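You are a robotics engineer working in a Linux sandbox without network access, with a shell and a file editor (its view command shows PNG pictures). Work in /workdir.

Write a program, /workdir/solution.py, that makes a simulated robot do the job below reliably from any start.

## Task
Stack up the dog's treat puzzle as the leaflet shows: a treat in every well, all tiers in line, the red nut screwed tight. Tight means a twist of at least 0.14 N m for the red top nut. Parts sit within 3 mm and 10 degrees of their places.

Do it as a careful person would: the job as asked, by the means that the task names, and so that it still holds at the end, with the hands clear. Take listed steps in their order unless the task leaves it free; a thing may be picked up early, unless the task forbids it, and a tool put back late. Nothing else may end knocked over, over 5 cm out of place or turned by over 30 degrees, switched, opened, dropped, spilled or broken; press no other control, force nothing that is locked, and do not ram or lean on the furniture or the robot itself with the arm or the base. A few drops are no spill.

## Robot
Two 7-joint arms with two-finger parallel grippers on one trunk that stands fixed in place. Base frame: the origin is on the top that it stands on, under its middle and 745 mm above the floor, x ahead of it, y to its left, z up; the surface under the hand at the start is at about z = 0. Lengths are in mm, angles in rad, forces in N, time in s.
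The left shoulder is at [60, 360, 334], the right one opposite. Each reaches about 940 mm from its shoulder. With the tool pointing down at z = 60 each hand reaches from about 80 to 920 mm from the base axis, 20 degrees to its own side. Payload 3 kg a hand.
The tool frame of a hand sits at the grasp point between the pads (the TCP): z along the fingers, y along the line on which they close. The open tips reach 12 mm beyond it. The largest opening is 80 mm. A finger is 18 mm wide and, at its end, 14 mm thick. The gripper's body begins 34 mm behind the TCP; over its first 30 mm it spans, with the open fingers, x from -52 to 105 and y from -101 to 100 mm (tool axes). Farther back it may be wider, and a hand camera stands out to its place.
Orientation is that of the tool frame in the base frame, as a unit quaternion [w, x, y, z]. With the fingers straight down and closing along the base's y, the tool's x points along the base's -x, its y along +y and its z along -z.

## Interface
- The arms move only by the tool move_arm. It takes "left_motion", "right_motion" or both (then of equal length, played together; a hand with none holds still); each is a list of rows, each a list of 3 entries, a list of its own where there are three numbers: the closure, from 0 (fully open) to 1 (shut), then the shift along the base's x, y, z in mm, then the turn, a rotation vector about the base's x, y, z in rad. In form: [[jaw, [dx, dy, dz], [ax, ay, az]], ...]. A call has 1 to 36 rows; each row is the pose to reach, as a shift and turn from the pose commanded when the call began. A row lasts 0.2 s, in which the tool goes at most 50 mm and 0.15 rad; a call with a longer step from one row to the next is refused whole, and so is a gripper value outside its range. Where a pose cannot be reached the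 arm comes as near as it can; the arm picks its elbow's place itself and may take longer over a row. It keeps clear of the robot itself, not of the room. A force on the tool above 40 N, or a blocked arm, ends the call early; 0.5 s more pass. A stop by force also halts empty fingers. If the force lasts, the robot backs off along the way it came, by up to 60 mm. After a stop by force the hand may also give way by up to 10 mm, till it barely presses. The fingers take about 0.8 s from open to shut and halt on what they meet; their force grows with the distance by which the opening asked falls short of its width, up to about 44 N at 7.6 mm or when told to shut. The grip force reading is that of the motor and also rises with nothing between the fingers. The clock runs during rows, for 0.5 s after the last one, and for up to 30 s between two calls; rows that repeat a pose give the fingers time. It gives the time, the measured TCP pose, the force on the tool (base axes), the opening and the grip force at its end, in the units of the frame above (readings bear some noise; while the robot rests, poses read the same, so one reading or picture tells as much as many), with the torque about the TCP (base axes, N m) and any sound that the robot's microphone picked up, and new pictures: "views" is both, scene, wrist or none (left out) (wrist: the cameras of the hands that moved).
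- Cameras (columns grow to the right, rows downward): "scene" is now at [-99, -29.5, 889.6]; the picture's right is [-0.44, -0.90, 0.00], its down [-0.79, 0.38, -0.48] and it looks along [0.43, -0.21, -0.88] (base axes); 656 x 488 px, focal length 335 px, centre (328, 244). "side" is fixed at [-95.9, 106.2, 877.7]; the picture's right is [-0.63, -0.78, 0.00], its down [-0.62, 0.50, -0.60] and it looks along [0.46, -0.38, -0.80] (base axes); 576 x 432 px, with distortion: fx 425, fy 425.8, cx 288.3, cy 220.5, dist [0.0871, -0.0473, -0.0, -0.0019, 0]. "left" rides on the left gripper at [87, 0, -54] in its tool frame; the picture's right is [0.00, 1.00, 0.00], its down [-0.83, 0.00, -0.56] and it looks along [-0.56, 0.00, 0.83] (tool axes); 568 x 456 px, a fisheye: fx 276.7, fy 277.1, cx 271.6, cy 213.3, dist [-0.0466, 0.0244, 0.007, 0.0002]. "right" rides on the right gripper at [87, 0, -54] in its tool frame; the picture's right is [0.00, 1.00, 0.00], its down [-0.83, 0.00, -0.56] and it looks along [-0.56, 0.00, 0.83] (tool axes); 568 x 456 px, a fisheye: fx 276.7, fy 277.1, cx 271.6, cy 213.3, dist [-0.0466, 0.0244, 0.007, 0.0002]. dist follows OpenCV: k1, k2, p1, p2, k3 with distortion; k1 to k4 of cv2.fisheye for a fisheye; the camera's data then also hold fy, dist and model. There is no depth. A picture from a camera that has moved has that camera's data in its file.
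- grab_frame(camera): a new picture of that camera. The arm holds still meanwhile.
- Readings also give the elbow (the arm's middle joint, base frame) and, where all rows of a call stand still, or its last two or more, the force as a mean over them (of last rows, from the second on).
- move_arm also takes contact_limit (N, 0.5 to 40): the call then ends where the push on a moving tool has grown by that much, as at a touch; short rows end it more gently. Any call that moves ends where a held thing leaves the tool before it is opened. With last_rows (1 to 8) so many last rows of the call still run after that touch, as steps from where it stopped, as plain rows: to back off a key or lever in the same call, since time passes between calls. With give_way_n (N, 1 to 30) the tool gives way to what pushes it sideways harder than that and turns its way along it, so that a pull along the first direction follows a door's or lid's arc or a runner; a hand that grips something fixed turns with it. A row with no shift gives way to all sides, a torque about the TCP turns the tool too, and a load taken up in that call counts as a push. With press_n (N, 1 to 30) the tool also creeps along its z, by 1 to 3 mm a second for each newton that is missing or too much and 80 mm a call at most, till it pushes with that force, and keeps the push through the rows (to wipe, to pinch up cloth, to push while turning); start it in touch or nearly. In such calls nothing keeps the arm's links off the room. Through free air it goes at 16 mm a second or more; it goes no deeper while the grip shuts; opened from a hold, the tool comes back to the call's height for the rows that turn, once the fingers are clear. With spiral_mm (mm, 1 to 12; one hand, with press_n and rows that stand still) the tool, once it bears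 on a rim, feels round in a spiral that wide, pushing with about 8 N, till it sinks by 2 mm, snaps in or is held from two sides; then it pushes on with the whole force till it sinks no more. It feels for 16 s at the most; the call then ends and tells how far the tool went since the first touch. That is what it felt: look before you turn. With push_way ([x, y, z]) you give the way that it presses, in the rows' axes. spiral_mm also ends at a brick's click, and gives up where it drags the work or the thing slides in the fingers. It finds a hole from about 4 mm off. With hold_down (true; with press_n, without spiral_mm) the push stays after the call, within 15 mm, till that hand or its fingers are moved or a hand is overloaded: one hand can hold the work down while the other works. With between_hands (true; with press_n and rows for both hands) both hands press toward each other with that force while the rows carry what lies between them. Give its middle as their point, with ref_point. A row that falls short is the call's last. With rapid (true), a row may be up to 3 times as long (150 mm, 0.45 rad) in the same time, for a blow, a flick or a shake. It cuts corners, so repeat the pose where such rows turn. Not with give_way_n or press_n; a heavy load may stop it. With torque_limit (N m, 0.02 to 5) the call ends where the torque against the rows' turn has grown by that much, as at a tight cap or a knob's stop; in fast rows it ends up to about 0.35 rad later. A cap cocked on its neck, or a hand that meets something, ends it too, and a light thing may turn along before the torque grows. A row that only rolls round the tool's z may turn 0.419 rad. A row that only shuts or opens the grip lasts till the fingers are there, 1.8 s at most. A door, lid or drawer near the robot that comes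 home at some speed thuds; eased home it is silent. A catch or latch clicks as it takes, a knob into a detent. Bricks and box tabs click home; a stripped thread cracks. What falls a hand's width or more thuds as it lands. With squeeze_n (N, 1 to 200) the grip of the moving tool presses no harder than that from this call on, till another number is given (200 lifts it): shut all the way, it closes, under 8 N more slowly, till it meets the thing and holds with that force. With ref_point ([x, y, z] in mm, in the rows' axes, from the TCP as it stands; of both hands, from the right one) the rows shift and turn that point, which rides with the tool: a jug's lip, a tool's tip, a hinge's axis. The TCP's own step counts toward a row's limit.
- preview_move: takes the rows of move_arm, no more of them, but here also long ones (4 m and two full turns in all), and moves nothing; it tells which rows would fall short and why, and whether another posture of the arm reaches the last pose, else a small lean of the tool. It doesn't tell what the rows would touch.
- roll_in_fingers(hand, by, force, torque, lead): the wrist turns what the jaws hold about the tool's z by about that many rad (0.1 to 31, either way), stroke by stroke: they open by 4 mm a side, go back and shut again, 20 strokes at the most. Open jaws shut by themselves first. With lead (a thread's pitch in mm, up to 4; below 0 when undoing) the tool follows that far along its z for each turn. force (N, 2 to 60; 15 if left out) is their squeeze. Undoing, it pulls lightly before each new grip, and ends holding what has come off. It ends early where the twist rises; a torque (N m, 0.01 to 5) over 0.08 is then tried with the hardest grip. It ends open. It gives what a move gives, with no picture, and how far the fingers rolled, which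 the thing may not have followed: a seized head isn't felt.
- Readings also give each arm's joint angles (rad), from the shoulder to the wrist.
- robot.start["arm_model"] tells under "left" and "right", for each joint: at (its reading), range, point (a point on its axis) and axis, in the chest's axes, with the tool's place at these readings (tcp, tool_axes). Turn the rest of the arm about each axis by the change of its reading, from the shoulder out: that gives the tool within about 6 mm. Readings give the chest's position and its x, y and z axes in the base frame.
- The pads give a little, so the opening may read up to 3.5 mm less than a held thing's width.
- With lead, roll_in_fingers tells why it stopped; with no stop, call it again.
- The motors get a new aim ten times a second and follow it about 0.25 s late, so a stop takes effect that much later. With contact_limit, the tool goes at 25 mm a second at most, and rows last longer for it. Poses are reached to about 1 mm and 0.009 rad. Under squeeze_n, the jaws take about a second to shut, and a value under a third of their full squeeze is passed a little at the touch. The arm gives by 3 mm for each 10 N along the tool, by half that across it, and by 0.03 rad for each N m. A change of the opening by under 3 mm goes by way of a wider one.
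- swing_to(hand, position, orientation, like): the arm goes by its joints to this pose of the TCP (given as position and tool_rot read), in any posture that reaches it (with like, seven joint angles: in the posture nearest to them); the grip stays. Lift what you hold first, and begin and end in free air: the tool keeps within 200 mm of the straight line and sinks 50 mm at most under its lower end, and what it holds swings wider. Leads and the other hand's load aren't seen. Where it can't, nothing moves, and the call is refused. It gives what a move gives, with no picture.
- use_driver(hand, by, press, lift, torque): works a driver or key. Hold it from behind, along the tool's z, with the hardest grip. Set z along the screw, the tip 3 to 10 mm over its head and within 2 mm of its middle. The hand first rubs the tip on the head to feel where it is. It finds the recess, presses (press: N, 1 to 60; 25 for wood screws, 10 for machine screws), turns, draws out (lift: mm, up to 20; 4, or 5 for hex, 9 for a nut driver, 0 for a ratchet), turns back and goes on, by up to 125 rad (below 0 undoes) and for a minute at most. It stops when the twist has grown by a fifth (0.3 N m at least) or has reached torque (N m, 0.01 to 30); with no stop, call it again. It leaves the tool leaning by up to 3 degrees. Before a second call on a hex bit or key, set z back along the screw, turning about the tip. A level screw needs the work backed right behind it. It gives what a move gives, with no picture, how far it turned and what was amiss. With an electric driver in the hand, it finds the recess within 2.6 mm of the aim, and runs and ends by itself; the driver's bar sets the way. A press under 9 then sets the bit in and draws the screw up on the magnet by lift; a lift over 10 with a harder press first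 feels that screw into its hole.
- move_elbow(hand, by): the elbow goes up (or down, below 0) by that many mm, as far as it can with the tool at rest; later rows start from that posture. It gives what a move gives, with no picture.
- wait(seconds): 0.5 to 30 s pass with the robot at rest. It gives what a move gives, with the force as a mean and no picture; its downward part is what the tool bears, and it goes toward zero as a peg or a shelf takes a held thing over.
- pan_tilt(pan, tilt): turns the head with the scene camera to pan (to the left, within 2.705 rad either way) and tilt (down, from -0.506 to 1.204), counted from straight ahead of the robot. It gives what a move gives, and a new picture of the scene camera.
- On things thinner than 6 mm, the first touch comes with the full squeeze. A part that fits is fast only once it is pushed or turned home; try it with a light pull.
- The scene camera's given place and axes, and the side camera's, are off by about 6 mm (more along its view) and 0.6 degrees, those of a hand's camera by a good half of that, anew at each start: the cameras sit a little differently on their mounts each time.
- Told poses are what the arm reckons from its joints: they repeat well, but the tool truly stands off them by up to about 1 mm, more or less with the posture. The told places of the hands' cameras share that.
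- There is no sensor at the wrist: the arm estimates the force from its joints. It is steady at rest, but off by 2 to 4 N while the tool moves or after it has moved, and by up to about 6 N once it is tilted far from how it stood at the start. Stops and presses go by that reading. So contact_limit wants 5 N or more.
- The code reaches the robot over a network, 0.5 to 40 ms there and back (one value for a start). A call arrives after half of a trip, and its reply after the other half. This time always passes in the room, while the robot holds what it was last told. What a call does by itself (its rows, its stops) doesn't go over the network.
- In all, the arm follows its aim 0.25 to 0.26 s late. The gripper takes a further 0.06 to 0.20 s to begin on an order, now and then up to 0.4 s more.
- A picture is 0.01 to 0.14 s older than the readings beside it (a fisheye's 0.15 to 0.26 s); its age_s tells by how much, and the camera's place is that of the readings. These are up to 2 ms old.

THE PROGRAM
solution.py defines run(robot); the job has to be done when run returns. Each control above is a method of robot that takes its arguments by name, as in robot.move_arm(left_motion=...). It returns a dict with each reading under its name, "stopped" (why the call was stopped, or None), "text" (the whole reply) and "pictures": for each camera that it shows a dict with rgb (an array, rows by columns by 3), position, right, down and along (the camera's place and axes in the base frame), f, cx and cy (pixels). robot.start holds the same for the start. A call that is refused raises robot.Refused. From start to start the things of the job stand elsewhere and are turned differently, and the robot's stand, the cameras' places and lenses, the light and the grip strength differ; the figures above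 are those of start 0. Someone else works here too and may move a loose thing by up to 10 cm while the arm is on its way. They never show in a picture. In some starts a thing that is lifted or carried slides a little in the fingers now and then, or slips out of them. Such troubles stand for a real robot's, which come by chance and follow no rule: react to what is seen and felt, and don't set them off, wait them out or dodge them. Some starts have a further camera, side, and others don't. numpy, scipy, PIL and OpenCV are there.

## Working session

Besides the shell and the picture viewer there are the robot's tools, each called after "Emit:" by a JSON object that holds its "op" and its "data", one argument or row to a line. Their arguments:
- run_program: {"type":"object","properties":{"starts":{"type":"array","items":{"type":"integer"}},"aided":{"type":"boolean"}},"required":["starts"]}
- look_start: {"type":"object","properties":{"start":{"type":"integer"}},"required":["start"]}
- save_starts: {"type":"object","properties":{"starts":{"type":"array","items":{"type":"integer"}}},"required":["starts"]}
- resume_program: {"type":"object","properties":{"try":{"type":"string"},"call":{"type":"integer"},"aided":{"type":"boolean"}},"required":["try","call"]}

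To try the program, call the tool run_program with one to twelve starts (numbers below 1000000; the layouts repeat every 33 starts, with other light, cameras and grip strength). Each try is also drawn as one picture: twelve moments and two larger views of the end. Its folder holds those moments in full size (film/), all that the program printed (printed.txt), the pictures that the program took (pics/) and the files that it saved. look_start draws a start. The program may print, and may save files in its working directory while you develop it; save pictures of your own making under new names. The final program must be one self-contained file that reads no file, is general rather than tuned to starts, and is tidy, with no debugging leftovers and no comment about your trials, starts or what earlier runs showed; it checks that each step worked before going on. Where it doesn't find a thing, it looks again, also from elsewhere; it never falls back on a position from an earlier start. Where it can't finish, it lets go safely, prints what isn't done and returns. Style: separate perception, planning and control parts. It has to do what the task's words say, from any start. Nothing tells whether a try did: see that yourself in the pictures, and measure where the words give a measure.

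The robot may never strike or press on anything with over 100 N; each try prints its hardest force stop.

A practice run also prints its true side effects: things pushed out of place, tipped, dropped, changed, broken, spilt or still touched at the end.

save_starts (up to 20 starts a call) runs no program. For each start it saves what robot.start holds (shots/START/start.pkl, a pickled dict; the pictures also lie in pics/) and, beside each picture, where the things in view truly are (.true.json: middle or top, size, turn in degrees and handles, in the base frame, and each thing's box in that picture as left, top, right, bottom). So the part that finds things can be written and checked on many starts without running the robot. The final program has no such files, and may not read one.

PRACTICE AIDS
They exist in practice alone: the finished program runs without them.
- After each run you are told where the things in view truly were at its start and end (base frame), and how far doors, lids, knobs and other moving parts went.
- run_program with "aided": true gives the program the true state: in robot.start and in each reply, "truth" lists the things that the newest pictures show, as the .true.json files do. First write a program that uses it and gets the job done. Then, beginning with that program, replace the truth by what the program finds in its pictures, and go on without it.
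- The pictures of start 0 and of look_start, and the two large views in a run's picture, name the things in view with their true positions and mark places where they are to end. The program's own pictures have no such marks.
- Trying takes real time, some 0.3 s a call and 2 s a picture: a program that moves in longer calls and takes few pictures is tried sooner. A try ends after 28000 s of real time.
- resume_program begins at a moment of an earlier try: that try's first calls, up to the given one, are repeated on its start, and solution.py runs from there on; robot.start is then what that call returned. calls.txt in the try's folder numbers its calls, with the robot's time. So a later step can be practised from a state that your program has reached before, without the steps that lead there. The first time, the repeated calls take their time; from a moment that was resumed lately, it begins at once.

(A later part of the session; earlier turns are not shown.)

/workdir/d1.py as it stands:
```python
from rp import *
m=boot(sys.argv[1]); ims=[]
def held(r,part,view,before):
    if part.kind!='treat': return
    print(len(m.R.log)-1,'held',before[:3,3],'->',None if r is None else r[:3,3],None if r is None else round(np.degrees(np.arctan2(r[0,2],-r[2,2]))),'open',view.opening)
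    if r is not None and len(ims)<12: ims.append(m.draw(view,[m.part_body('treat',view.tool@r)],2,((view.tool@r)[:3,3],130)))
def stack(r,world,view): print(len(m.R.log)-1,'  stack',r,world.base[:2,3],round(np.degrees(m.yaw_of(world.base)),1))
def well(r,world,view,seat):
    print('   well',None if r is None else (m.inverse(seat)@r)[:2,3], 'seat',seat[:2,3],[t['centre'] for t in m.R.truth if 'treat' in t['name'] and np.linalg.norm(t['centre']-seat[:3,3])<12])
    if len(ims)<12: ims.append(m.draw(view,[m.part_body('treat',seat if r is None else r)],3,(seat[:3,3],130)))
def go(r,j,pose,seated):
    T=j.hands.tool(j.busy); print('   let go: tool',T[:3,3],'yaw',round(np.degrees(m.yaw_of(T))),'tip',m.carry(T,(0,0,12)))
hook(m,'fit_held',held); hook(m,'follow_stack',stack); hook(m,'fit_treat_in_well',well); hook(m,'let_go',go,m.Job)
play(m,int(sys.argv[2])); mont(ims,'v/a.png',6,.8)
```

Emit:
{"op": "run_program", "data": {
  "starts": [4,10,11,31],
  "aided": true
}}

```text
start 4: the program ran to its end; ended at 772 s after 412 calls; force stops 0; side effects: none; picture: runs/019_start4/film.png
truly, at the start (base frame, mm): teal puzzle tier middle [654.0, -460.0, 16.0], turned 27.0 degrees; orange puzzle tier middle [325.0, 11.0, 21.0], turned -37.0 degrees; purple puzzle tier middle [204.0, -55.0, 21.0], turned -141.0 degrees; yellow puzzle cover middle [552.0, -304.0, 17.0], turned -135.0 degrees; round dog treat middle [263.0, -354.0, 8.0], turned 90.0 degrees; round dog treat middle [166.0, -274.0, 8.0], turned 178.0 degrees; round dog treat middle [206.0, 80.0, 8.0], turned -4.0 degrees; round dog treat middle [378.0, -462.0, 8.0], turned -117.0 degrees; round dog treat middle [419.0, -186.0, 18.0], turned 114.0 degrees; round dog treat middle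 [537.0, -510.0, 18.0], turned -16.0 degrees; round dog treat middle [71.0, -170.0, 8.0], turned -38.0 degrees; round dog treat middle [500.0, -182.0, 18.0], turned -111.0 degrees; red top nut middle [386.0, -109.0, 21.0], turned 0.0 degrees; puzzle leaflet middle [629.0, -64.0, 133.0], turned -45.0 degrees; puzzle base middle [357.0, -265.0, 74.0], turned -45.0 degrees; white toy board middle [400.0, -223.0, 5.0], turned -45.0 degrees
truly, at the end (base frame, mm): teal puzzle tier middle [357.0, -265.0, 55.0], turned -45.0 degrees; orange puzzle tier middle [357.0, -265.0, 77.0], turned -44.0 degrees; purple puzzle tier middle [357.0, -265.0, 99.0], turned -45.0 degrees; yellow puzzle cover middle [357.0, -265.0, 117.0], turned 135.0 degrees; round dog treat middle [324.0, -230.0, 56.0], turned -120.0 degrees; round dog treat middle [322.0, -232.0, 99.0], turned -96.0 degrees; round dog treat middle [324.0, -228.0, 34.0], turned -79.0 degrees; round dog treat middle [392.0, -300.0, 99.0], turned -161.0 degrees; round dog treat middle [398.0, -303.0, 34.0], turned -66.0 degrees; round dog treat middle [319.0, -232.0, 78.0], turned 76.0 degrees; round dog treat middle [395.0, -305.0, 77.0], turned -146.0 degrees; round dog treat middle [398.0, -303.0, 56.0], turned 69.0 degrees; red top nut middle [357.0, -265.0, 136.0], turned 141.0 degrees
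5 2.8 0.5] tilt 0
90 t134 take teal r [653.5 -461.6 17.7] tilt 8  
   !91 swing_to stopped (right hand): the held thing left the tool; the commanded pose is now the measured one
Trying again: the teal tier is not between the fingers
104 t155 take teal r [697.7 -449.4 11.4] tilt 0  
113 t169   seat teal True true off [0.0 0.0 0.0] tilt 0 yaw 0
124 t185 take treat l [498.2 -181.5 17.5] tilt 0  
136 t198   seat treat True true off [3.6 2.8 0.5] tilt 0
147 t216 take treat l [261.7 -353.4 7.5] tilt 0  
162 t234   seat treat True true off [-4.9 1.4 0.5] tilt 0
173 t251 take orange l [324.1 12.2 21.1] tilt 0  
   !174 swing_to stopped (left hand): the held thing left the tool; the commanded pose is now the measured one
Trying again: the orange tier is not between the fingers
187 t268 take orange l [334.4 -20.0 21.2] tilt 0  
   !193 move_arm stopped in row 3 (left hand): it sank and bears again, or is held from two sides; the commanded pose is now th
   !195 move_arm stopped in row 3 (left hand): it sank and bears again, or is held from two sides; the commanded pose is now th
   !197 move_arm stopped in row 3 (left hand): it sank and bears again, or is held from two sides; the commanded pose is now th
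   !199 move_arm stopped in row 3 (left hand): it sank and bears again, or is held from two sides; the commanded pose is now th
Trying again: the orange tier did not slide down the post
211 t326   seat orange True true off [0.0 0.0 0.0] tilt 0 yaw 1
224 t342 take treat l [71.7 -169.8 7.5] tilt 0  
239 t358   seat treat True true off [3.6 -1.4 0.5] tilt 0
250 t376 take treat r [537.1 -511.0 17.5] tilt 0  
262 t386   seat treat True true off [-3.5 -4.2 0.5] tilt 0
271 t398 take purple l [203.8 -55.3 21.0] tilt 0 REPLAN 
284 t414 take purple l [232.0 -134.1 21.1] tilt 0  
294 t427   seat purple True true off [0.7 -0.7 0.0] tilt 0 yaw 0
305 t442 take treat r [378.2 -462.1 7.5] tilt 0  
317 t452   seat treat True true off [-2.8 -0.7 0.5] tilt 0
328 t470 take treat l [167.2 -273.0 7.5] tilt 0  RELAY
350 t498 take treat l [449.1 -173.3 17.5] tilt 0  
363 t513   seat treat True true off [-6.3 -1.4 -0.5] tilt 0
374 t530 take yellow r [551.6 -304.8 17.1] tilt 0  
383 t540   seat yellow True true off [0.7 0.7 0.0] tilt 0 yaw 0
394 t555 take red l [384.4 -108.3 21.3] tilt 0  
   !407 roll_in_fingers the twist at the wrist rose to the torque asked for
411 t768   seat red True true off [0.0 0.0 0.8] tilt 0
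The puzzle is stacked and its nut is tight.
real 1339 s; cpu 37 calls 413

start 10: the program ran to its end; ended at 861 s after 510 calls; force stops 0; side effects: none; picture: runs/019_start10/film.png
truly, at the start (base frame, mm): teal puzzle tier middle [678.0, -406.0, 17.0], turned 43.0 degrees; orange puzzle tier middle [516.0, -165.0, 21.0], turned 133.0 degrees; purple puzzle tier middle [221.0, -41.0, 21.0], turned -156.0 degrees; yellow puzzle cover middle [552.0, -304.0, 17.0], turned -135.0 degrees; round dog treat middle [184.0, -308.0, 8.0], turned -149.0 degrees; round dog treat middle [591.0, -489.0, 8.0], turned 178.0 degrees; round dog treat middle [357.0, -138.0, 18.0], turned -146.0 degrees; round dog treat middle [644.0, -308.0, 18.0], turned -131.0 degrees; round dog treat middle [337.0, -426.0, 8.0], turned -8.0 degrees; round dog treat middle [413.0, -443.0, 18.0], turned -170.0 degrees; round dog treat middle [126.0, -243.0, 8.0], turned 18.0 degrees; round dog treat middle [424.0, -495.0, 8.0], turned 52.0 degrees; red top nut middle [609.0, -356.0, 21.0], turned 48.0 degrees; puzzle leaflet middle [629.0, -64.0, 133.0], turned -46.0 degrees; puzzle base middle [357.0, -265.0, 74.0], turned -45.0 degrees; white toy board middle [400.0, -223.0, 5.0], turned -45.0 degrees
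truly, at the end (base frame, mm): teal puzzle tier middle [357.0, -265.0, 55.0], turned -45.0 degrees; orange puzzle tier middle [357.0, -265.0, 77.0], turned 137.0 degrees; purple puzzle tier middle [357.0, -265.0, 99.0], turned -47.0 degrees; yellow puzzle cover middle [357.0, -265.0, 119.0], turned -48.0 degrees; round dog treat middle [320.0, -228.0, 103.0], turned -135.0 degrees; round dog treat middle [318.0, -233.0, 77.0], turned -59.0 degrees; round dog treat middle [434.0, -310.0, 30.0], turned 24.0 degrees; round dog treat middle [389.0, -301.0, 55.0], turned 123.0 degrees; round dog treat middle [392.0, -302.0, 77.0], turned -7.0 degrees; round dog treat middle [320.0, -233.0, 34.0], turned -50.0 degrees; round dog treat middle [398.0, -308.0, 99.0], turned 81.0 degrees; round dog treat middle [320.0, -233.0, 55.0], turned 112.0 degrees; red top nut middle [357.0, -265.0, 137.0], turned 90.0 degrees
32 t55 survey 13 parts; mounts [3.1 2.6 -0.5] [1.0 3.4 -5.5]
42 t83 take treat l [357.2 -138.0 17.5] tilt 0  
Trying again: the treat did not go into its well
Trying again: the treat did not go into its well
73 t116   seat treat True true off [33.3 22.6 -3.5] tilt 0
84 t134 take treat r [414.0 -442.8 17.5] tilt 0  
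98 t148   seat treat True true off [-3.5 -2.8 0.5] tilt 0
108 t162 take teal r [677.9 -406.6 17.5] tilt 14  RELAY
128 t185 take teal r [335.2 -87.2 21.0] tilt 0  
137 t199   seat teal True true off [0.0 0.0 0.0] tilt 0 yaw 0
147 t213 take treat r [643.7 -309.7 17.5] tilt 0  
159 t225   seat treat True true off [-4.2 -2.1 0.5] tilt 0
169 t239 take treat r [425.2 -494.8 7.5] tilt 0  
182 t251   seat treat True true off [-3.5 -2.8 0.5] tilt 0
215 t294 take orange l [497.7 -159.5 21.3] tilt 0  
   !221 move_arm stopped in row 3 (left hand): it sank and bears again, or is held from two sides; the commanded pose is now th
228 t332   seat orange True true off [0.7 0.7 0.0] tilt 0 yaw 3
239 t348 take treat r [337.4 -425.3 7.5] tilt 0  
251 t358   seat treat True true off [-1.4 -0.7 0.5] tilt 0
256 t367 take treat r [590.8 -489.6 7.5] tilt 0 REPLAN RELAY
266 t382 take treat r [592.1 -489.4 7.5] tilt 0  
278 t393   seat treat True true off [-2.8 -4.9 0.5] tilt 0
289 t409 take purple l [218.5 -41.6 21.4] tilt 0  
298 t425   seat purple True true off [0.0 0.0 0.0] tilt 0 yaw 0
309 t442 take treat l [125.6 -242.8 7.5] tilt 0  RELAY
331 t471 take treat l [452.4 -174.0 17.5] tilt 0  
343 t485   seat treat True true off [6.4 0.0 0.5] tilt 0
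354 t501 take treat l [184.3 -306.7 7.5] tilt 0  RELAY
376 t530 take treat l [453.9 -173.2 17.5] tilt 0  
Trying again: the treat did not go into its well
Trying again: the treat did not go into its well
Trying again: the treat did not go into its well
Trying again: the treat did not go into its well
Trying again: the treat did not go into its well
Trying again: the treat did not go into its well
Trying again: the treat did not go into its well
463 t606   seat treat True true off [-2.1 -1.4 4.5] tilt 90
474 t622 take yellow r [552.4 -303.9 17.0] tilt 0  
483 t634   seat yellow True true off [0.0 0.0 3.0] tilt 3 yaw 0
493 t647 take red r [609.9 -355.5 21.3] tilt 0  
   !505 roll_in_fingers the twist at the wrist rose to the torque asked for
509 t858   seat red True true off [0.0 0.0 1.8] tilt 0
The puzzle is stacked and its nut is tight.
real 1598 s; cpu 51 calls 511

start 11: the program crashed; ended at 228 s after 152 calls; force stops 0; side effects: none; picture: runs/019_start11/film.png
truly, at the start (base frame, mm): teal puzzle tier middle [707.0, -386.0, 17.0], turned -133.0 degrees; orange puzzle tier middle [301.0, -86.0, 21.0], turned -131.0 degrees; purple puzzle tier middle [252.0, 38.0, 21.0], turned -164.0 degrees; yellow puzzle cover middle [552.0, -304.0, 17.0], turned -135.0 degrees; round dog treat middle [120.0, -252.0, 8.0], turned 13.0 degrees; round dog treat middle [458.0, -545.0, 8.0], turned 98.0 degrees; round dog treat middle [98.0, -158.0, 8.0], turned -37.0 degrees; round dog treat middle [212.0, -276.0, 8.0], turned 104.0 degrees; round dog treat middle [364.0, -128.0, 18.0], turned 115.0 degrees; round dog treat middle [501.0, -519.0, 18.0], turned 133.0 degrees; round dog treat middle [262.0, -322.0, 8.0], turned 118.0 degrees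; round dog treat middle [346.0, -433.0, 8.0], turned 23.0 degrees; red top nut middle [414.0, -157.0, 21.0], turned 40.0 degrees; puzzle leaflet middle [629.0, -64.0, 133.0], turned -45.0 degrees; puzzle base middle [357.0, -265.0, 74.0], turned -45.0 degrees; white toy board middle [400.0, -223.0, 5.0], turned -45.0 degrees
truly, at the end (base frame, mm): teal puzzle tier middle [357.0, -265.0, 55.0], turned 135.0 degrees; orange puzzle tier middle [301.0, -86.0, 21.0], turned -131.0 degrees; purple puzzle tier middle [252.0, 38.0, 21.0], turned -164.0 degrees; yellow puzzle cover middle [552.0, -304.0, 17.0], turned -135.0 degrees; round dog treat middle [120.0, -252.0, 8.0], turned 13.0 degrees; round dog treat middle [458.0, -545.0, 8.0], turned 98.0 degrees; round dog treat middle [98.0, -158.0, 8.0], turned -37.0 degrees; round dog treat middle [398.0, -307.0, 56.0], turned 11.0 degrees; round dog treat middle [396.0, -303.0, 34.0], turned -66.0 degrees; round dog treat middle [501.0, -519.0, 18.0], turned 133.0 degrees; round dog treat middle [324.0, -228.0, 34.0], turned -104.0 degrees; round dog treat middle [346.0, -433.0, 8.0], turned 23.0 degrees; red top nut middle [414.0, -157.0, 21.0], turned 40.0 degrees; puzzle base middle [357.0, -265.0, 74.0], turned -45.0 degrees; white toy board middle [400.0, -223.0, 5.0], turned -45.0 degrees
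32 t59 survey 13 parts; mounts [1.6 -1.6 0.1] [0.4 0.5 1.1]
42 t86 take treat l [363.9 -126.6 17.5] tilt 0  
54 t99   seat treat True true off [1.4 0.7 0.5] tilt 0
66 t118 take treat l [261.9 -320.6 7.5] tilt 0  
   !68 refused swing_to it found no way there; nothing moved
   !70 refused swing_to it found no way there; nothing moved
85 t138   seat treat True true off [-3.5 2.8 0.5] tilt 0
   !96 move_arm stopped in row 4 (right hand): the held thing left the tool; the commanded pose is now the measured one
Trying again: the teal tier is not between the fingers
110 t173 take teal r [708.7 -384.2 17.9] tilt 11  
119 t188   seat teal True true off [0.0 0.0 0.0] tilt 0 yaw 0
130 t204 take treat l [212.9 -274.1 7.5] tilt 0  
144 t218   seat treat True true off [5.7 -0.7 0.5] tilt 0
real 302 s; cpu 19 calls 153
Traceback (most recent call last):
  File "solution.py", line 1922, in run
    try: _run(r)
         ~~~~^^^
  File "solution.py", line 1850, in run
    job.work()
    ~~~~~~~~^^
  File "solution.py", line 1529, in work
    self.persist(self.do_step, self.steps[0])
    ~~~~~~~~~~~~^^^^^^^^^^^^^^^^^^^^^^^^^^^^^
  File "solution.py", line 1535, in persist
    if action(*arguments):
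       ~~~~~~^^^^^^^^^^^^
  File "solution.py", line 1672, in do_step
    if not self.take(pick):
           ~~~~~~~~~^^^^^^
  File "solution.py", line 1886, in h
    o=g(self,*a,**k); after(self,o,*a); return o
                      ~~~~~^^^^^^^^^^^
  File "solution.py", line 1889, in took
    print(f'{len(r.log)-1} t{r.clock:.0f} take {pick.part.kind} {pick.reach.hand[0]} {f(pick.part.pose[:3,3])} tilt {np.degrees(tilt_of(pick.part.pose)):.0f}','' if o else 'REPLAN','' if pick.to_seat else 'RELAY')
                                                                 ^^^^^^^^^^^^^^^
AttributeError: 'NoneType' object has no attribute 'hand'

start 31: the program crashed; ended at 262 s after 186 calls; force stops 0; side effects: none; picture: runs/019_start31/film.png
truly, at the start (base frame, mm): teal puzzle tier middle [567.0, -510.0, 20.0], turned 170.0 degrees; orange puzzle tier middle [318.0, -71.0, 21.0], turned -135.0 degrees; purple puzzle tier middle [236.0, 20.0, 21.0], turned 180.0 degrees; yellow puzzle cover middle [575.0, -227.0, 17.0], turned -53.0 degrees; round dog treat middle [514.0, -281.0, 18.0], turned 5.0 degrees; round dog treat middle [380.0, -150.0, 18.0], turned -59.0 degrees; round dog treat middle [235.0, -355.0, 8.0], turned -68.0 degrees; round dog treat middle [388.0, -420.0, 18.0], turned -125.0 degrees; round dog treat middle [323.0, -384.0, 12.0], turned -46.0 degrees; round dog treat middle [563.0, -339.0, 18.0], turned -51.0 degrees; round dog treat middle [219.0, -182.0, 18.0], turned -119.0 degrees; round dog treat middle [493.0, -351.0, 18.0], turned 167.0 degrees; red top nut middle [418.0, -112.0, 21.0], turned -7.0 degrees; puzzle leaflet middle [629.0, -64.0, 133.0], turned -45.0 degrees; puzzle base middle [357.0, -265.0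, 74.0], turned -45.0 degrees; white toy board middle [400.0, -223.0, 5.0], turned -45.0 degrees
truly, at the end (base frame, mm): teal puzzle tier middle [357.0, -265.0, 55.0], turned 135.0 degrees; orange puzzle tier middle [356.0, -265.0, 77.0], turned -45.0 degrees; purple puzzle tier middle [236.0, 20.0, 21.0], turned 180.0 degrees; yellow puzzle cover middle [575.0, -227.0, 17.0], turned -53.0 degrees; round dog treat middle [514.0, -281.0, 18.0], turned 5.0 degrees; round dog treat middle [399.0, -304.0, 34.0], turned 105.0 degrees; round dog treat middle [235.0, -355.0, 8.0], turned -68.0 degrees; round dog treat middle [324.0, -229.0, 56.0], turned -80.0 degrees; round dog treat middle [323.0, -384.0, 12.0], turned -46.0 degrees; round dog treat middle [563.0, -339.0, 18.0], turned -51.0 degrees; round dog treat middle [325.0, -229.0, 34.0], turned 35.0 degrees; round dog treat middle [388.0, -300.0, 56.0], turned -164.0 degrees; red top nut middle [418.0, -112.0, 21.0], turned -7.0 degrees; puzzle base middle [357.0, -265.0, 74.0], turned -45.0 degrees; white toy board middle [400.0, -223.0, 5.0], turned -45.0 degrees; puzzle leaflet middle [629.0, -64.0, 133.0], turned -45.0 degrees
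33 t61 survey 13 parts; mounts [-0.1 0.1 -0.8] [1.5 -2.7 1.2]
43 t85 take treat l [381.5 -149.9 17.5] tilt 0  
56 t100   seat treat True true off [4.3 2.1 0.5] tilt 0
Trying again: the left arm finds no way to its goal
71 t122 take treat l [218.7 -182.0 17.5] tilt 0  
84 t138   seat treat True true off [-4.9 2.8 0.5] tilt 0
95 t154 take teal r [567.5 -509.6 21.0] tilt 8  
104 t167   seat teal True true off [0.0 0.0 0.0] tilt 0 yaw 0
114 t179 take treat r [494.1 -350.6 17.5] tilt 0  
126 t189   seat treat True true off [-6.3 -2.8 0.5] tilt 0
138 t208 take treat l [387.7 -420.9 17.5] tilt 0  
152 t221   seat treat True true off [-4.2 2.1 0.5] tilt 0
163 t234 take orange l [319.3 -71.5 21.4] tilt 0  
172 t247   seat orange True true off [0.7 -0.7 0.0] tilt 0 yaw 0
178 t254 take treat l [323.7 -383.9 12.0] tilt 90 REPLAN 
real 373 s; cpu 21 calls 187
Traceback (most recent call last):
  File "solution.py", line 1922, in run
    try: _run(r)
         ~~~~^^^
  File "solution.py", line 1850, in run
    job.work()
    ~~~~~~~~^^
  File "solution.py", line 1529, in work
    self.persist(self.do_step, self.steps[0])
    ~~~~~~~~~~~~^^^^^^^^^^^^^^^^^^^^^^^^^^^^^
  File "solution.py", line 1535, in persist
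    if action(*arguments):
       ~~~~~~^^^^^^^^^^^^
  File "solution.py", line 1672, in do_step
    if not self.take(pick):
           ~~~~~~~~~^^^^^^
  File "solution.py", line 1886, in h
    o=g(self,*a,**k); after(self,o,*a); return o
                      ~~~~~^^^^^^^^^^^
  File "solution.py", line 1889, in took
    print(f'{len(r.log)-1} t{r.clock:.0f} take {pick.part.kind} {pick.reach.hand[0]} {f(pick.part.pose[:3,3])} tilt {np.degrees(tilt_of(pick.part.pose)):.0f}','' if o else 'REPLAN','' if pick.to_seat else 'RELAY')
                                                                 ^^^^^^^^^^^^^^^
AttributeError: 'NoneType' object has no attribute 'hand'
```

```bash
cd /workdir && sed -i 's/{pick.reach.hand\[0\]}/{j.busy[0]}/' devlog.py && export OMP_NUM_THREADS=1 && timeout 300 python3 d1.py 019_start31 130 | cut -c1-150
```

```text
Traceback (most recent call last):
  File "/workdir/d1.py", line 2, in <module>
    m=boot(sys.argv[1]); ims=[]
  File "/workdir/rp.py", line 11, in boot
    G['LOG']=m._load(run); return m
             ~~~~~~~^^^^^
  File "sol", line 1905, in _load
FileNotFoundError: [Errno 2] No such file or directory: '/workdir/runs/019_start31/log.pkl'
```

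View /workdir/v/a.png

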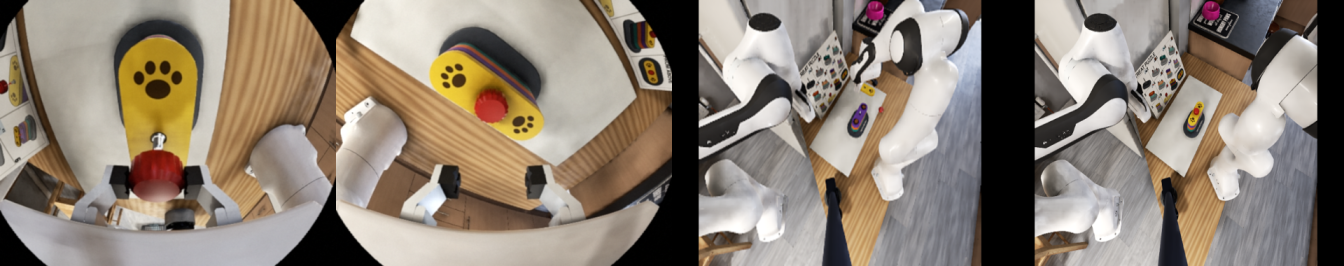

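```bash
cd /workdir; ls; ls runs; ls -la runs/019_start*/ | head -80; wc -l src/*
```

```text
__pycache__
a_self.py
a_self2.py
all.txt
build.sh
cam.py
collect.py
colstat.py
d1.py
d2.py
dbgplan.py
devlog.py
devsee.py
devworld.py
exp_self.py
final.py
geo1.py
geo2.py
kin0.py
kin1.py
lg.py
lib0.py
lib1.py
mont.py
ovl.py
p0.txt
p1.txt
pall.sh
pics
plantest.py
pp.sh
rp.py
runs
shots
showlog.py
solution.py
src
start0
t_cal.py
t_nut.py
t_ovl.py
t_stage.py
t_survey.py
tools_truth.py
v
002_start1
004_start0
005_start0
006_start0
007_start0
008_start0
009_start0
010_start0
011_start0
012_start0
013_start26
013_start5
014_start1
014_start16
014_start20
014_start21
014_start22
014_start29
014_start3
014_start32
014_start6
014_start9
015_start1
015_start11
015_start4
015_start7
016_start4
017_start4
018_start4
019_start10
019_start11
019_start31
019_start4
runs/019_start10/:
total 1692
drwxr-xr-x  4 agent agent    4096 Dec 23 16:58 .
drwxr-xr-x 35 agent agent    4096 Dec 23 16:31 ..
-rw-r--r--  1 agent agent   10382 Jan  1  1970 calls.txt
drwxr-xr-x  2 agent agent    4096 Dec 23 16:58 film
-rw-r--r--  1 agent agent 1594099 Jan  1  1970 film.png
drwxr-xr-x  2 agent agent   12288 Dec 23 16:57 pics
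-rw-r--r--  1 agent agent    2441 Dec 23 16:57 printed.txt
-rw-r--r--  1 agent agent   90872 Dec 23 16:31 solution.py

runs/019_start11/:
total 1748
drwxr-xr-x  4 agent agent    4096 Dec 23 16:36 .
drwxr-xr-x 35 agent agent    4096 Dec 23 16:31 ..
-rw-r--r--  1 agent agent    2918 Jan  1  1970 calls.txt
drwxr-xr-x  2 agent agent    4096 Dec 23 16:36 film
-rw-r--r--  1 agent agent 1668578 Jan  1  1970 film.png
drwxr-xr-x  2 agent agent    4096 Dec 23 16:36 pics
-rw-r--r--  1 agent agent    2062 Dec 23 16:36 printed.txt
-rw-r--r--  1 agent agent   90872 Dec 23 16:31 solution.py

runs/019_start31/:
total 1748
drwxr-xr-x  4 agent agent    4096 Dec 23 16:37 .
drwxr-xr-x 35 agent agent    4096 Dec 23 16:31 ..
-rw-r--r--  1 agent agent    3658 Jan  1  1970 calls.txt
drwxr-xr-x  2 agent agent    4096 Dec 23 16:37 film
-rw-r--r--  1 agent agent 1669612 Jan  1  1970 film.png
drwxr-xr-x  2 agent agent    4096 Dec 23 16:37 pics
-rw-r--r--  1 agent agent    2104 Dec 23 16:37 printed.txt
-rw-r--r--  1 agent agent   90872 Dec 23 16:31 solution.py

runs/019_start4/:
total 1732
drwxr-xr-x  4 agent agent    4096 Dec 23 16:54 .
drwxr-xr-x 35 agent agent    4096 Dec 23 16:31 ..
-rw-r--r--  1 agent agent    8362 Jan  1  1970 calls.txt
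drwxr-xr-x  2 agent agent    4096 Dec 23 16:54 film
-rw-r--r--  1 agent agent 1646443 Jan  1  1970 film.png
drwxr-xr-x  2 agent agent    4096 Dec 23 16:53 pics
-rw-r--r--  1 agent agent    2753 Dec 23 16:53 printed.txt
-rw-r--r--  1 agent agent   90872 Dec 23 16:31 solution.py
  285 src/a_head.py
  530 src/b_see.py
  621 src/c_plan.py
  417 src/d_control.py
 1853 total
```

```bash
cd /workdir; cat src/a_head.py; cat build.sh; cat devlog.py; cat rp.py
```

```text
"""Stacks the dog's treat puzzle on its base and screws the red nut tight.

Lengths are in mm and angles in rad. A pose is a 4 x 4 matrix, in the robot's base frame unless
it says otherwise. The file has four parts: the things, perception, planning and control.
"""
import copy
from dataclasses import dataclass, field
from functools import cache
from itertools import product

import cv2
import numpy as np
from scipy.ndimage import gaussian_filter1d, maximum_filter
from scipy.spatial.distance import cdist
from scipy.spatial.transform import Rotation

HANDS = ("left", "right")
UP = np.array([0.0, 0.0, 1.0])
CAMERA_PLACE, CAMERA_AXIS = np.array([87.0, 0, -54]), np.array([-0.56, 0, 0.83])  # in the tool's frame


# ======================================================================================
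# Geometry and the things of the job
# ======================================================================================

def frame(rotation=None, position=(0, 0, 0)):
    pose = np.eye(4)
    if rotation is not None:
        pose[:3, :3] = rotation
    pose[:3, 3] = position
    return pose


def shift(x=0.0, y=0.0, z=0.0):
    return frame(None, (x, y, z))


def turn(vector):
    return Rotation.from_rotvec(vector).as_matrix()


def turn_between(start, end):
    """The rotation vector, in base axes, that takes one pose's axes to another's."""
    return Rotation.from_matrix(end[:3, :3] @ start[:3, :3].T).as_rotvec()


def about_z(angle):
    c, s, o = np.cos(angle), np.sin(angle), np.zeros(np.shape(angle))
    return np.stack([c, -s, o, s, c, o, o, o, o + 1], -1).reshape(np.shape(angle) + (3, 3))


def about_y(angle):
    c, s, o = np.cos(angle), np.sin(angle), np.zeros(np.shape(angle))
    return np.stack([c, o, s, o, o + 1, o, -s, o, c], -1).reshape(np.shape(angle) + (3, 3))


def level(x, y, z, yaw=0.0):
    return frame(about_z(yaw), (x, y, z))


def raised(pose, by):
    return shift(z=by) @ pose


def at_height(pose, z):
    return raised(pose, z - pose[2, 3])


def inverse(pose):
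    return frame(pose[:3, :3].T, -pose[:3, :3].T @ pose[:3, 3])


def carry(pose, points):
    return np.asarray(points, float) @ pose[:3, :3].T + pose[:3, 3]


def unit(vectors):
    return vectors / np.maximum(np.linalg.norm(vectors, axis=-1, keepdims=True), 1e-9)


def yaw_of(pose):
    return np.arctan2(pose[1, 0], pose[0, 0])


def tilt_of(pose):
    return np.arccos(np.clip(pose[2, 2], -1, 1))


def apart(one, other):
    """The level distance between two poses."""
    return np.linalg.norm(one[:2, 3] - other[:2, 3])


def wrap(angle, period=2 * np.pi):
    return (angle + period / 2) % period - period / 2


@dataclass(frozen=True)
class Prism:
    """A slab with round corners, centred on its frame and long along x; a disc if half is 0."""
    half: float  # of the straight stretch along x
    radius: float
    height: float
    openings: tuple = ()  # (x, radius) of the wells and holes in its top
    half_across: float = 0.0
    bevels: tuple = ((0, 0), (0, 0))  # (inset, height) at its foot and at its top

    def profile(self):
        """(inset, z) of each rim, from the foot up."""
        (foot_inset, foot), (top_inset, top) = self.bevels
        end = self.height / 2
        return [*dict.fromkeys([(foot_inset, -end), (0, foot - end), (0, end - top), (top_inset, end)])]

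    def outline(self, spacing):
        """Points round the outline at z = 0, and their outward normals."""
        count = 2 * max(4, round(np.pi * self.radius / spacing / 2))
        angles = (np.arange(count) + 0.5) * np.pi / count - np.pi / 2
        normals = [np.stack([np.cos(angles), np.sin(angles), 0 * angles], 1)]
        points = [normals[0] * self.radius + np.sign(normals[0]) * (self.half, self.half_across, 0)]
        for axis, half, beside in ((0, self.half, self.half_across), (1, self.half_across, self.half)):
            count = int(2 * half / spacing)
            along = half * (1 - (2 * np.arange(count) + 1) / max(count, 1))
            normals.append(np.tile(np.eye(3)[1 - axis], (count, 1)))
            points.append(np.outer(along, np.eye(3)[axis]) + normals[-1] * (beside + self.radius))
        points, normals = np.vstack(points), np.vstack(normals)
        return np.vstack([points, -points]), np.vstack([normals, -normals])

    def rims(self, spacing=6.0):
        points = self.outline(spacing)[0]
        return np.vstack([points + UP * self.height / 2, points - UP * self.height / 2])

    def outside(self, points):
        """How far points in its frame lie outside the outline, seen along z."""
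        x, y = np.abs(points[..., 0]) - self.half, np.abs(points[..., 1]) - self.half_across
        return np.hypot(np.maximum(x, 0), np.maximum(y, 0)) + np.minimum(np.maximum(x, y), 0) - self.radius

    def skin(self, spacing=6.0):
        """Points on the rims, round the waist and over both faces."""
        xs = np.arange(-self.half - self.radius, self.half + self.radius, spacing * 1.5)
        grid = np.array([(x, y, 0.0) for x in xs for y in xs])
        face = grid[self.outside(grid) < -2]
        lift = UP * self.height / 2
        return np.vstack([self.rims(spacing), self.outline(spacing)[0], face + lift, face - lift])


WELL_X, WELL_RADIUS, WELL_DEPTH, HOLE_RADIUS = 53.0, 18.0, 18.0, 6.5
WELLS = ((-WELL_X, WELL_RADIUS), (WELL_X, WELL_RADIUS))
TREAT = Prism(0, 12, 15)
TIER = Prism(53, 27, 22, WELLS + ((0, HOLE_RADIUS),))
COVER = Prism(53, 27, 14, ((0, HOLE_RADIUS),))
NUT = Prism(0, 17.3, 22.5, bevels=((2.5, 3), (3.8, 5.2)))
NUT_PITCH = 1.25

# The base's frame lies in the middle of its underside.
PLATE = Prism(40, 60, 10)
BOSS = Prism(53, 27, 24, WELLS)
POST = Prism(0, 6, 79)
STUD = Prism(0, 4, 14)
BOSS_TOP = PLATE.height + BOSS.height
POST_TOP = BOSS_TOP + POST.height + STUD.height
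BASE = ((PLATE, shift(z=PLATE.height / 2)),
        (BOSS, shift(z=BOSS_TOP - BOSS.height / 2)),
        (POST, shift(z=BOSS_TOP + POST.height / 2)),
        (STUD, shift(z=POST_TOP - STUD.height / 2)))

# The board's frame lies in the middle of its top.
BOARD = Prism(310, 0, 10, half_across=155)

# The leaflet's frame lies in the middle of its lower edge, with y toward its back.
LEAFLET_WIDTH, LEAFLET_LEAN, LEAFLET_HEIGHT, LEAFLET_DEPTH = 420.0, 136.0, 265.0, 193.0
SHEET = Prism(LEAFLET_WIDTH / 2, 0, 1, half_across=np.hypot(LEAFLET_LEAN, LEAFLET_HEIGHT) / 2)
SHEET_PLACE = frame(turn((np.arctan2(LEAFLET_HEIGHT, LEAFLET_LEAN), 0, 0)),
                    (0, LEAFLET_LEAN / 2, LEAFLET_HEIGHT / 2))

SHAPES = {"treat": TREAT, "teal": TIER, "orange": TIER, "purple": TIER, "yellow": COVER, "red": NUT}
TITLES = {"treat": "treat", "teal": "teal tier", "orange": "orange tier", "purple": "purple tier",
          "yellow": "yellow cover", "red": "red nut"}


@dataclass(eq=False)
class Part:
    kind: str
    pose: np.ndarray
    seated: bool = False
    views: list = field(default_factory=list)  # the pictures that show it as it lies now

    @property
    def shape(self):
        return SHAPES[self.kind]


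@dataclass
class Load:
    """A part between the fingers."""
    hand: str
    part: Part
    in_hand: np.ndarray  # its pose in the tool's frame


@dataclass(frozen=True)
class Step:
    """One picture of the leaflet: a kind of part, and its middle in the base's frame."""
    kind: str
    x: float
    z: float


def leaflet_steps():
    steps, top = [], BOSS_TOP
    for kind in ("teal", "orange", "purple", "yellow"):
        steps += [Step("treat", x, top - WELL_DEPTH + TREAT.height / 2) for x in (-WELL_X, WELL_X)]
        steps.append(Step(kind, 0.0, top + SHAPES[kind].height / 2))
        top += SHAPES[kind].height
    return steps + [Step("red", 0.0, top + NUT.height / 2)]


@dataclass
class World:
    """What is known of the things on the table."""
    board: np.ndarray
    base: np.ndarray
    leaflet: np.ndarray
    parts: list = field(default_factory=list)
    load: Load = None

    def lacking(self, kind):
        """How many parts of a kind are not accounted for."""
        known = self.parts + ([self.load.part] if self.load else [])
        return sum(step.kind == kind for step in leaflet_steps()) - sum(part.kind == kind for part in known)

    def off_board(self, points):
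        """How far points lie outside the board's outline; below 0 over it."""
        return BOARD.outside(carry(inverse(self.board), points))

    def ground(self, points, margin=0.0):
        return np.where(self.off_board(points) < margin, BOARD.height, 0.0)

    def top_slab(self):
        """The uppermost tier or cover on the base, or None."""
        slabs = [part for part in self.parts if part.seated and part.shape.half]
        return max(slabs, key=lambda part: part.pose[2, 3], default=None)

    def seat(self, step):
        slab = self.top_slab()
        twist = wrap(yaw_of(slab.pose) - yaw_of(self.base), np.pi) if slab and step.x else 0.0
        return self.base @ level(0, 0, step.z, twist) @ shift(step.x)

    def move_base(self, pose):
        for part in self.parts:
            if part.seated:
                part.pose = pose @ inverse(self.base) @ part.pose
        self.base = pose

    def solids(self, but=None):
        """(prism, pose) of the base's pieces and of the parts."""
        return ([(shape, self.base @ place) for shape, place in BASE]
                + [(part.shape, part.pose) for part in self.parts if part is not but])

    def loose(self, kind=None):
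        return [part for part in self.parts if not part.seated and kind in (None, part.kind)]


FINGER_REACH = 12.0
FULL_OPENING = 80.0
HAND_BOXES = np.array([  # lowest and highest corner, in the tool's frame
    [(-24, -102, -108), (24, 102, -34)],  # body
    [(-56, -17, -85), (-24, 17, -47)],  # plug
    [(68, -16, -90), (106, 16, -48)],  # camera
    [(24, -12, -110), (70, 12, -78)],  # its stalk
    [(-44, -44, -170), (44, 44, -104)],  # wrist
    [(-28, -100, -160), (28, 100, -104)],  # its handle and cable
], float)
BOX_CORNERS = np.array([(i, j, k) for i in (0, 1) for j in (0, 1) for k in (0, 1)])


def hand_boxes(opening):
    side = opening / 2
    fingers = [[(-9, side, -6), (9, side + 14.5, FINGER_REACH)],
               [(-11, side, -34), (11, side + 26, -6)]]
    mirrored = [[(low[0], -high[1], low[2]), (high[0], -low[1], high[2])] for low, high in fingers]
    return np.concatenate([fingers, mirrored, HAND_BOXES])


def box_corners(boxes):
    return np.stack([boxes[:, BOX_CORNERS[:, i], i] for i in range(3)], -1)
#!/bin/bash
# build.sh [final] | build.sh RUN CALL
cd /workdir
cat src/a_head.py src/b_see.py src/c_plan.py src/d_control.py > final.py
if [ "$1" = final ]; then cp final.py solution.py; else cat final.py devlog.py > solution.py; fi
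if [ -n "$2" ]; then echo "_REPLAY=('$1',$2)" >> solution.py; fi
python3 -m py_compile solution.py; python3 -m pyflakes final.py 2>/dev/null


# ---- development only ----
import pickle as _pickle, time as _time, traceback as _tb
_REPLAY=None
class _Logged:
    """Logs the calls; the first ones may be played back from an earlier log."""
    def __init__(s,robot,replay=None):
        s._r=robot; s.Refused=robot.Refused; s.replay=replay or []; s.start=replay[0][2] if replay else robot.start
        s.log=[('start',{},s.start)]; s.truth=s.start.get('truth'); s.clock=0
    def __getattr__(s,name):
        def call(**k):
            if len(s.log)<len(s.replay):
                n,k0,o=s.replay[len(s.log)]
                if n!=name: raise SystemExit(f'replay differs at {len(s.log)}: log has {n}, program calls {name}')
                s.log.append((n,k0,o))
                if isinstance(o,tuple): raise s.Refused(o[1])
            else:
                try: o=getattr(s._r,name)(**k)
                except s.Refused as e:
                    s.log.append((name,k,('refused',str(e)))); print(f'   !{len(s.log)-1} refused',name,str(e)[:160]); raise
                s.log.append((name,k,o))
                if o.get('stopped') and 'as much as was asked' not in str(o['stopped']): print(f'   !{len(s.log)-1}',name,str(o['stopped'])[:110])
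            if o.get('truth'): s.truth=o['truth']
            s.clock=o.get('clock',s.clock)
            return o
        return call
def _trace(r):
    f=lambda v:'['+' '.join(f'{x:.1f}' for x in v)+']'
    def wrap_(name,after):
        g=getattr(Job,name)
        def h(self,*a,**k):
            o=g(self,*a,**k); after(self,o,*a); return o
        setattr(Job,name,h)
    def took(j,o,pick):
        print(f'{len(r.log)-1} t{r.clock:.0f} take {pick.part.kind} {j.busy[0]} {f(pick.part.pose[:3,3])} tilt {np.degrees(tilt_of(pick.part.pose)):.0f}','' if o else 'REPLAN','' if pick.to_seat else 'RELAY')
    def seated(j,o,step):
        e=''
        if r.truth and o:
            T=[t for t in r.truth if step.kind in t['name'].split()]; B=[t for t in r.truth if t['name']=='puzzle base']
            if T and B:
                s=j.world.seat(step)[:3,3]; t=min(T,key=lambda t:np.linalg.norm(t['centre']-s)); b=B[0]
                d=carry(inverse(level(*b['centre'][:2],10,np.radians(b['yaw']))),t['centre']); d[0]=abs(d[0])-abs(step.x); d[2]-=step.z
                e=f"true off {f(d)} tilt {t['tilt']}"+(f" yaw {wrap(t['yaw']-b['yaw'],180):.0f}" if SHAPES[step.kind].half else '')
        print(f'{len(r.log)-1} t{r.clock:.0f}   seat {step.kind} {o} {e}')
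    wrap_('take',took); wrap_('seat',seated)
    wrap_('survey',lambda j,o:print(f'{len(r.log)-1} t{r.clock:.0f} survey',len(j.world.parts),'parts; mounts',*[f(j.hands.cameras[h].mount.pose[:3,3]) for h in HANDS]))
def _slim(log):
    return [(n,k,{**o,'text':o.get('text') if n!='wait' else '','pictures':{c:{**p,'rgb':None} for c,p in (o.get('pictures') or {}).items()}} if isinstance(o,dict) else o) for n,k,o in log]
def _load(run):
    import glob,json
    L=_pickle.load(open(f'/workdir/runs/{run}/log.pkl','rb')); F={}
    dirs=[run]+L[0][1].get('before',[])
    for d in dirs:
        for f in sorted(glob.glob(f'/workdir/runs/{d}/pics/*.json')):
            if 'true' in f: continue
            j=json.load(open(f)); F.setdefault((f.split('_')[-1][:-5],tuple(j['position']),tuple(j['along']),j.get('age_s')),f[:-4]+'png')
    for n,k,o in L:
        if isinstance(o,dict):
            for c,p in o['pictures'].items():
                f=F.get((c,tuple(p['position']),tuple(p['along']),p.get('age_s'))) or f'/workdir/runs/{dirs[-1]}/pics/000_{c}.png'
                p['rgb']=cv2.imread(f)[...,::-1].copy(); p['file']=f
    return L
_run=run
def run(robot,replay=None):
    if _REPLAY: replay=_load(_REPLAY[0])[:_REPLAY[1]+1]
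    r=_Logged(robot,replay); t=_time.time(); _trace(r)
    if _REPLAY: r.log[0][1]['before']=[_REPLAY[0]]+replay[0][1].get('before',[])
    try: _run(r)
    finally:
        if not getattr(robot,'offline',0): _pickle.dump(_slim(r.log),open('log.pkl','wb'))
        print('real',round(_time.time()-t),'s; cpu',round(_time.process_time()),'calls',len(r.log))
"""Offline replay: from rp import *; hooks; play(run, upto)"""
import sys,pickle,numpy as np,glob
from mont import mont
np.set_printoptions(precision=1,suppress=True,linewidth=220)
def boot(run,own=True):
    """own: the code that made the run; else the present one"""
    src=open(f'runs/{run}/solution.py').read() if own else ''.join(open(f).read() for f in ('src/a_head.py','src/b_see.py','src/c_plan.py','src/d_control.py','devlog.py'))
    G={'__name__':'sol'}; import types; m=types.ModuleType('sol'); sys.modules['sol']=m; G=m.__dict__
    exec(compile(src,'sol','exec'),G); G['_REPLAY']=None
    for f in ('devworld.py','devsee.py'): exec(compile(open(f).read(),f,'exec'),G)
    G['LOG']=m._load(run); return m
class Off:
    offline=1
    class Refused(Exception): pass
    def __getattr__(s,n):
        def f(**k): raise SystemExit('end of log')
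        return f
def hook(m,name,after,cls=None):
    o=cls or m; g=getattr(o,name)
    def h(*a,**k):
        r=g(*a,**k); after(r,*a); return r
    setattr(o,name,h)
def play(m,upto=None,quiet=True):
    if quiet:
        m.print=lambda *a,**k:None
    I=m.Job.__init__
    def init(s,robot): I(s,robot); m.JOB=s; m.R=robot
    m.Job.__init__=init
    try: m.run(Off(),m.LOG[:upto])
    except SystemExit as e: print('--',e)
```

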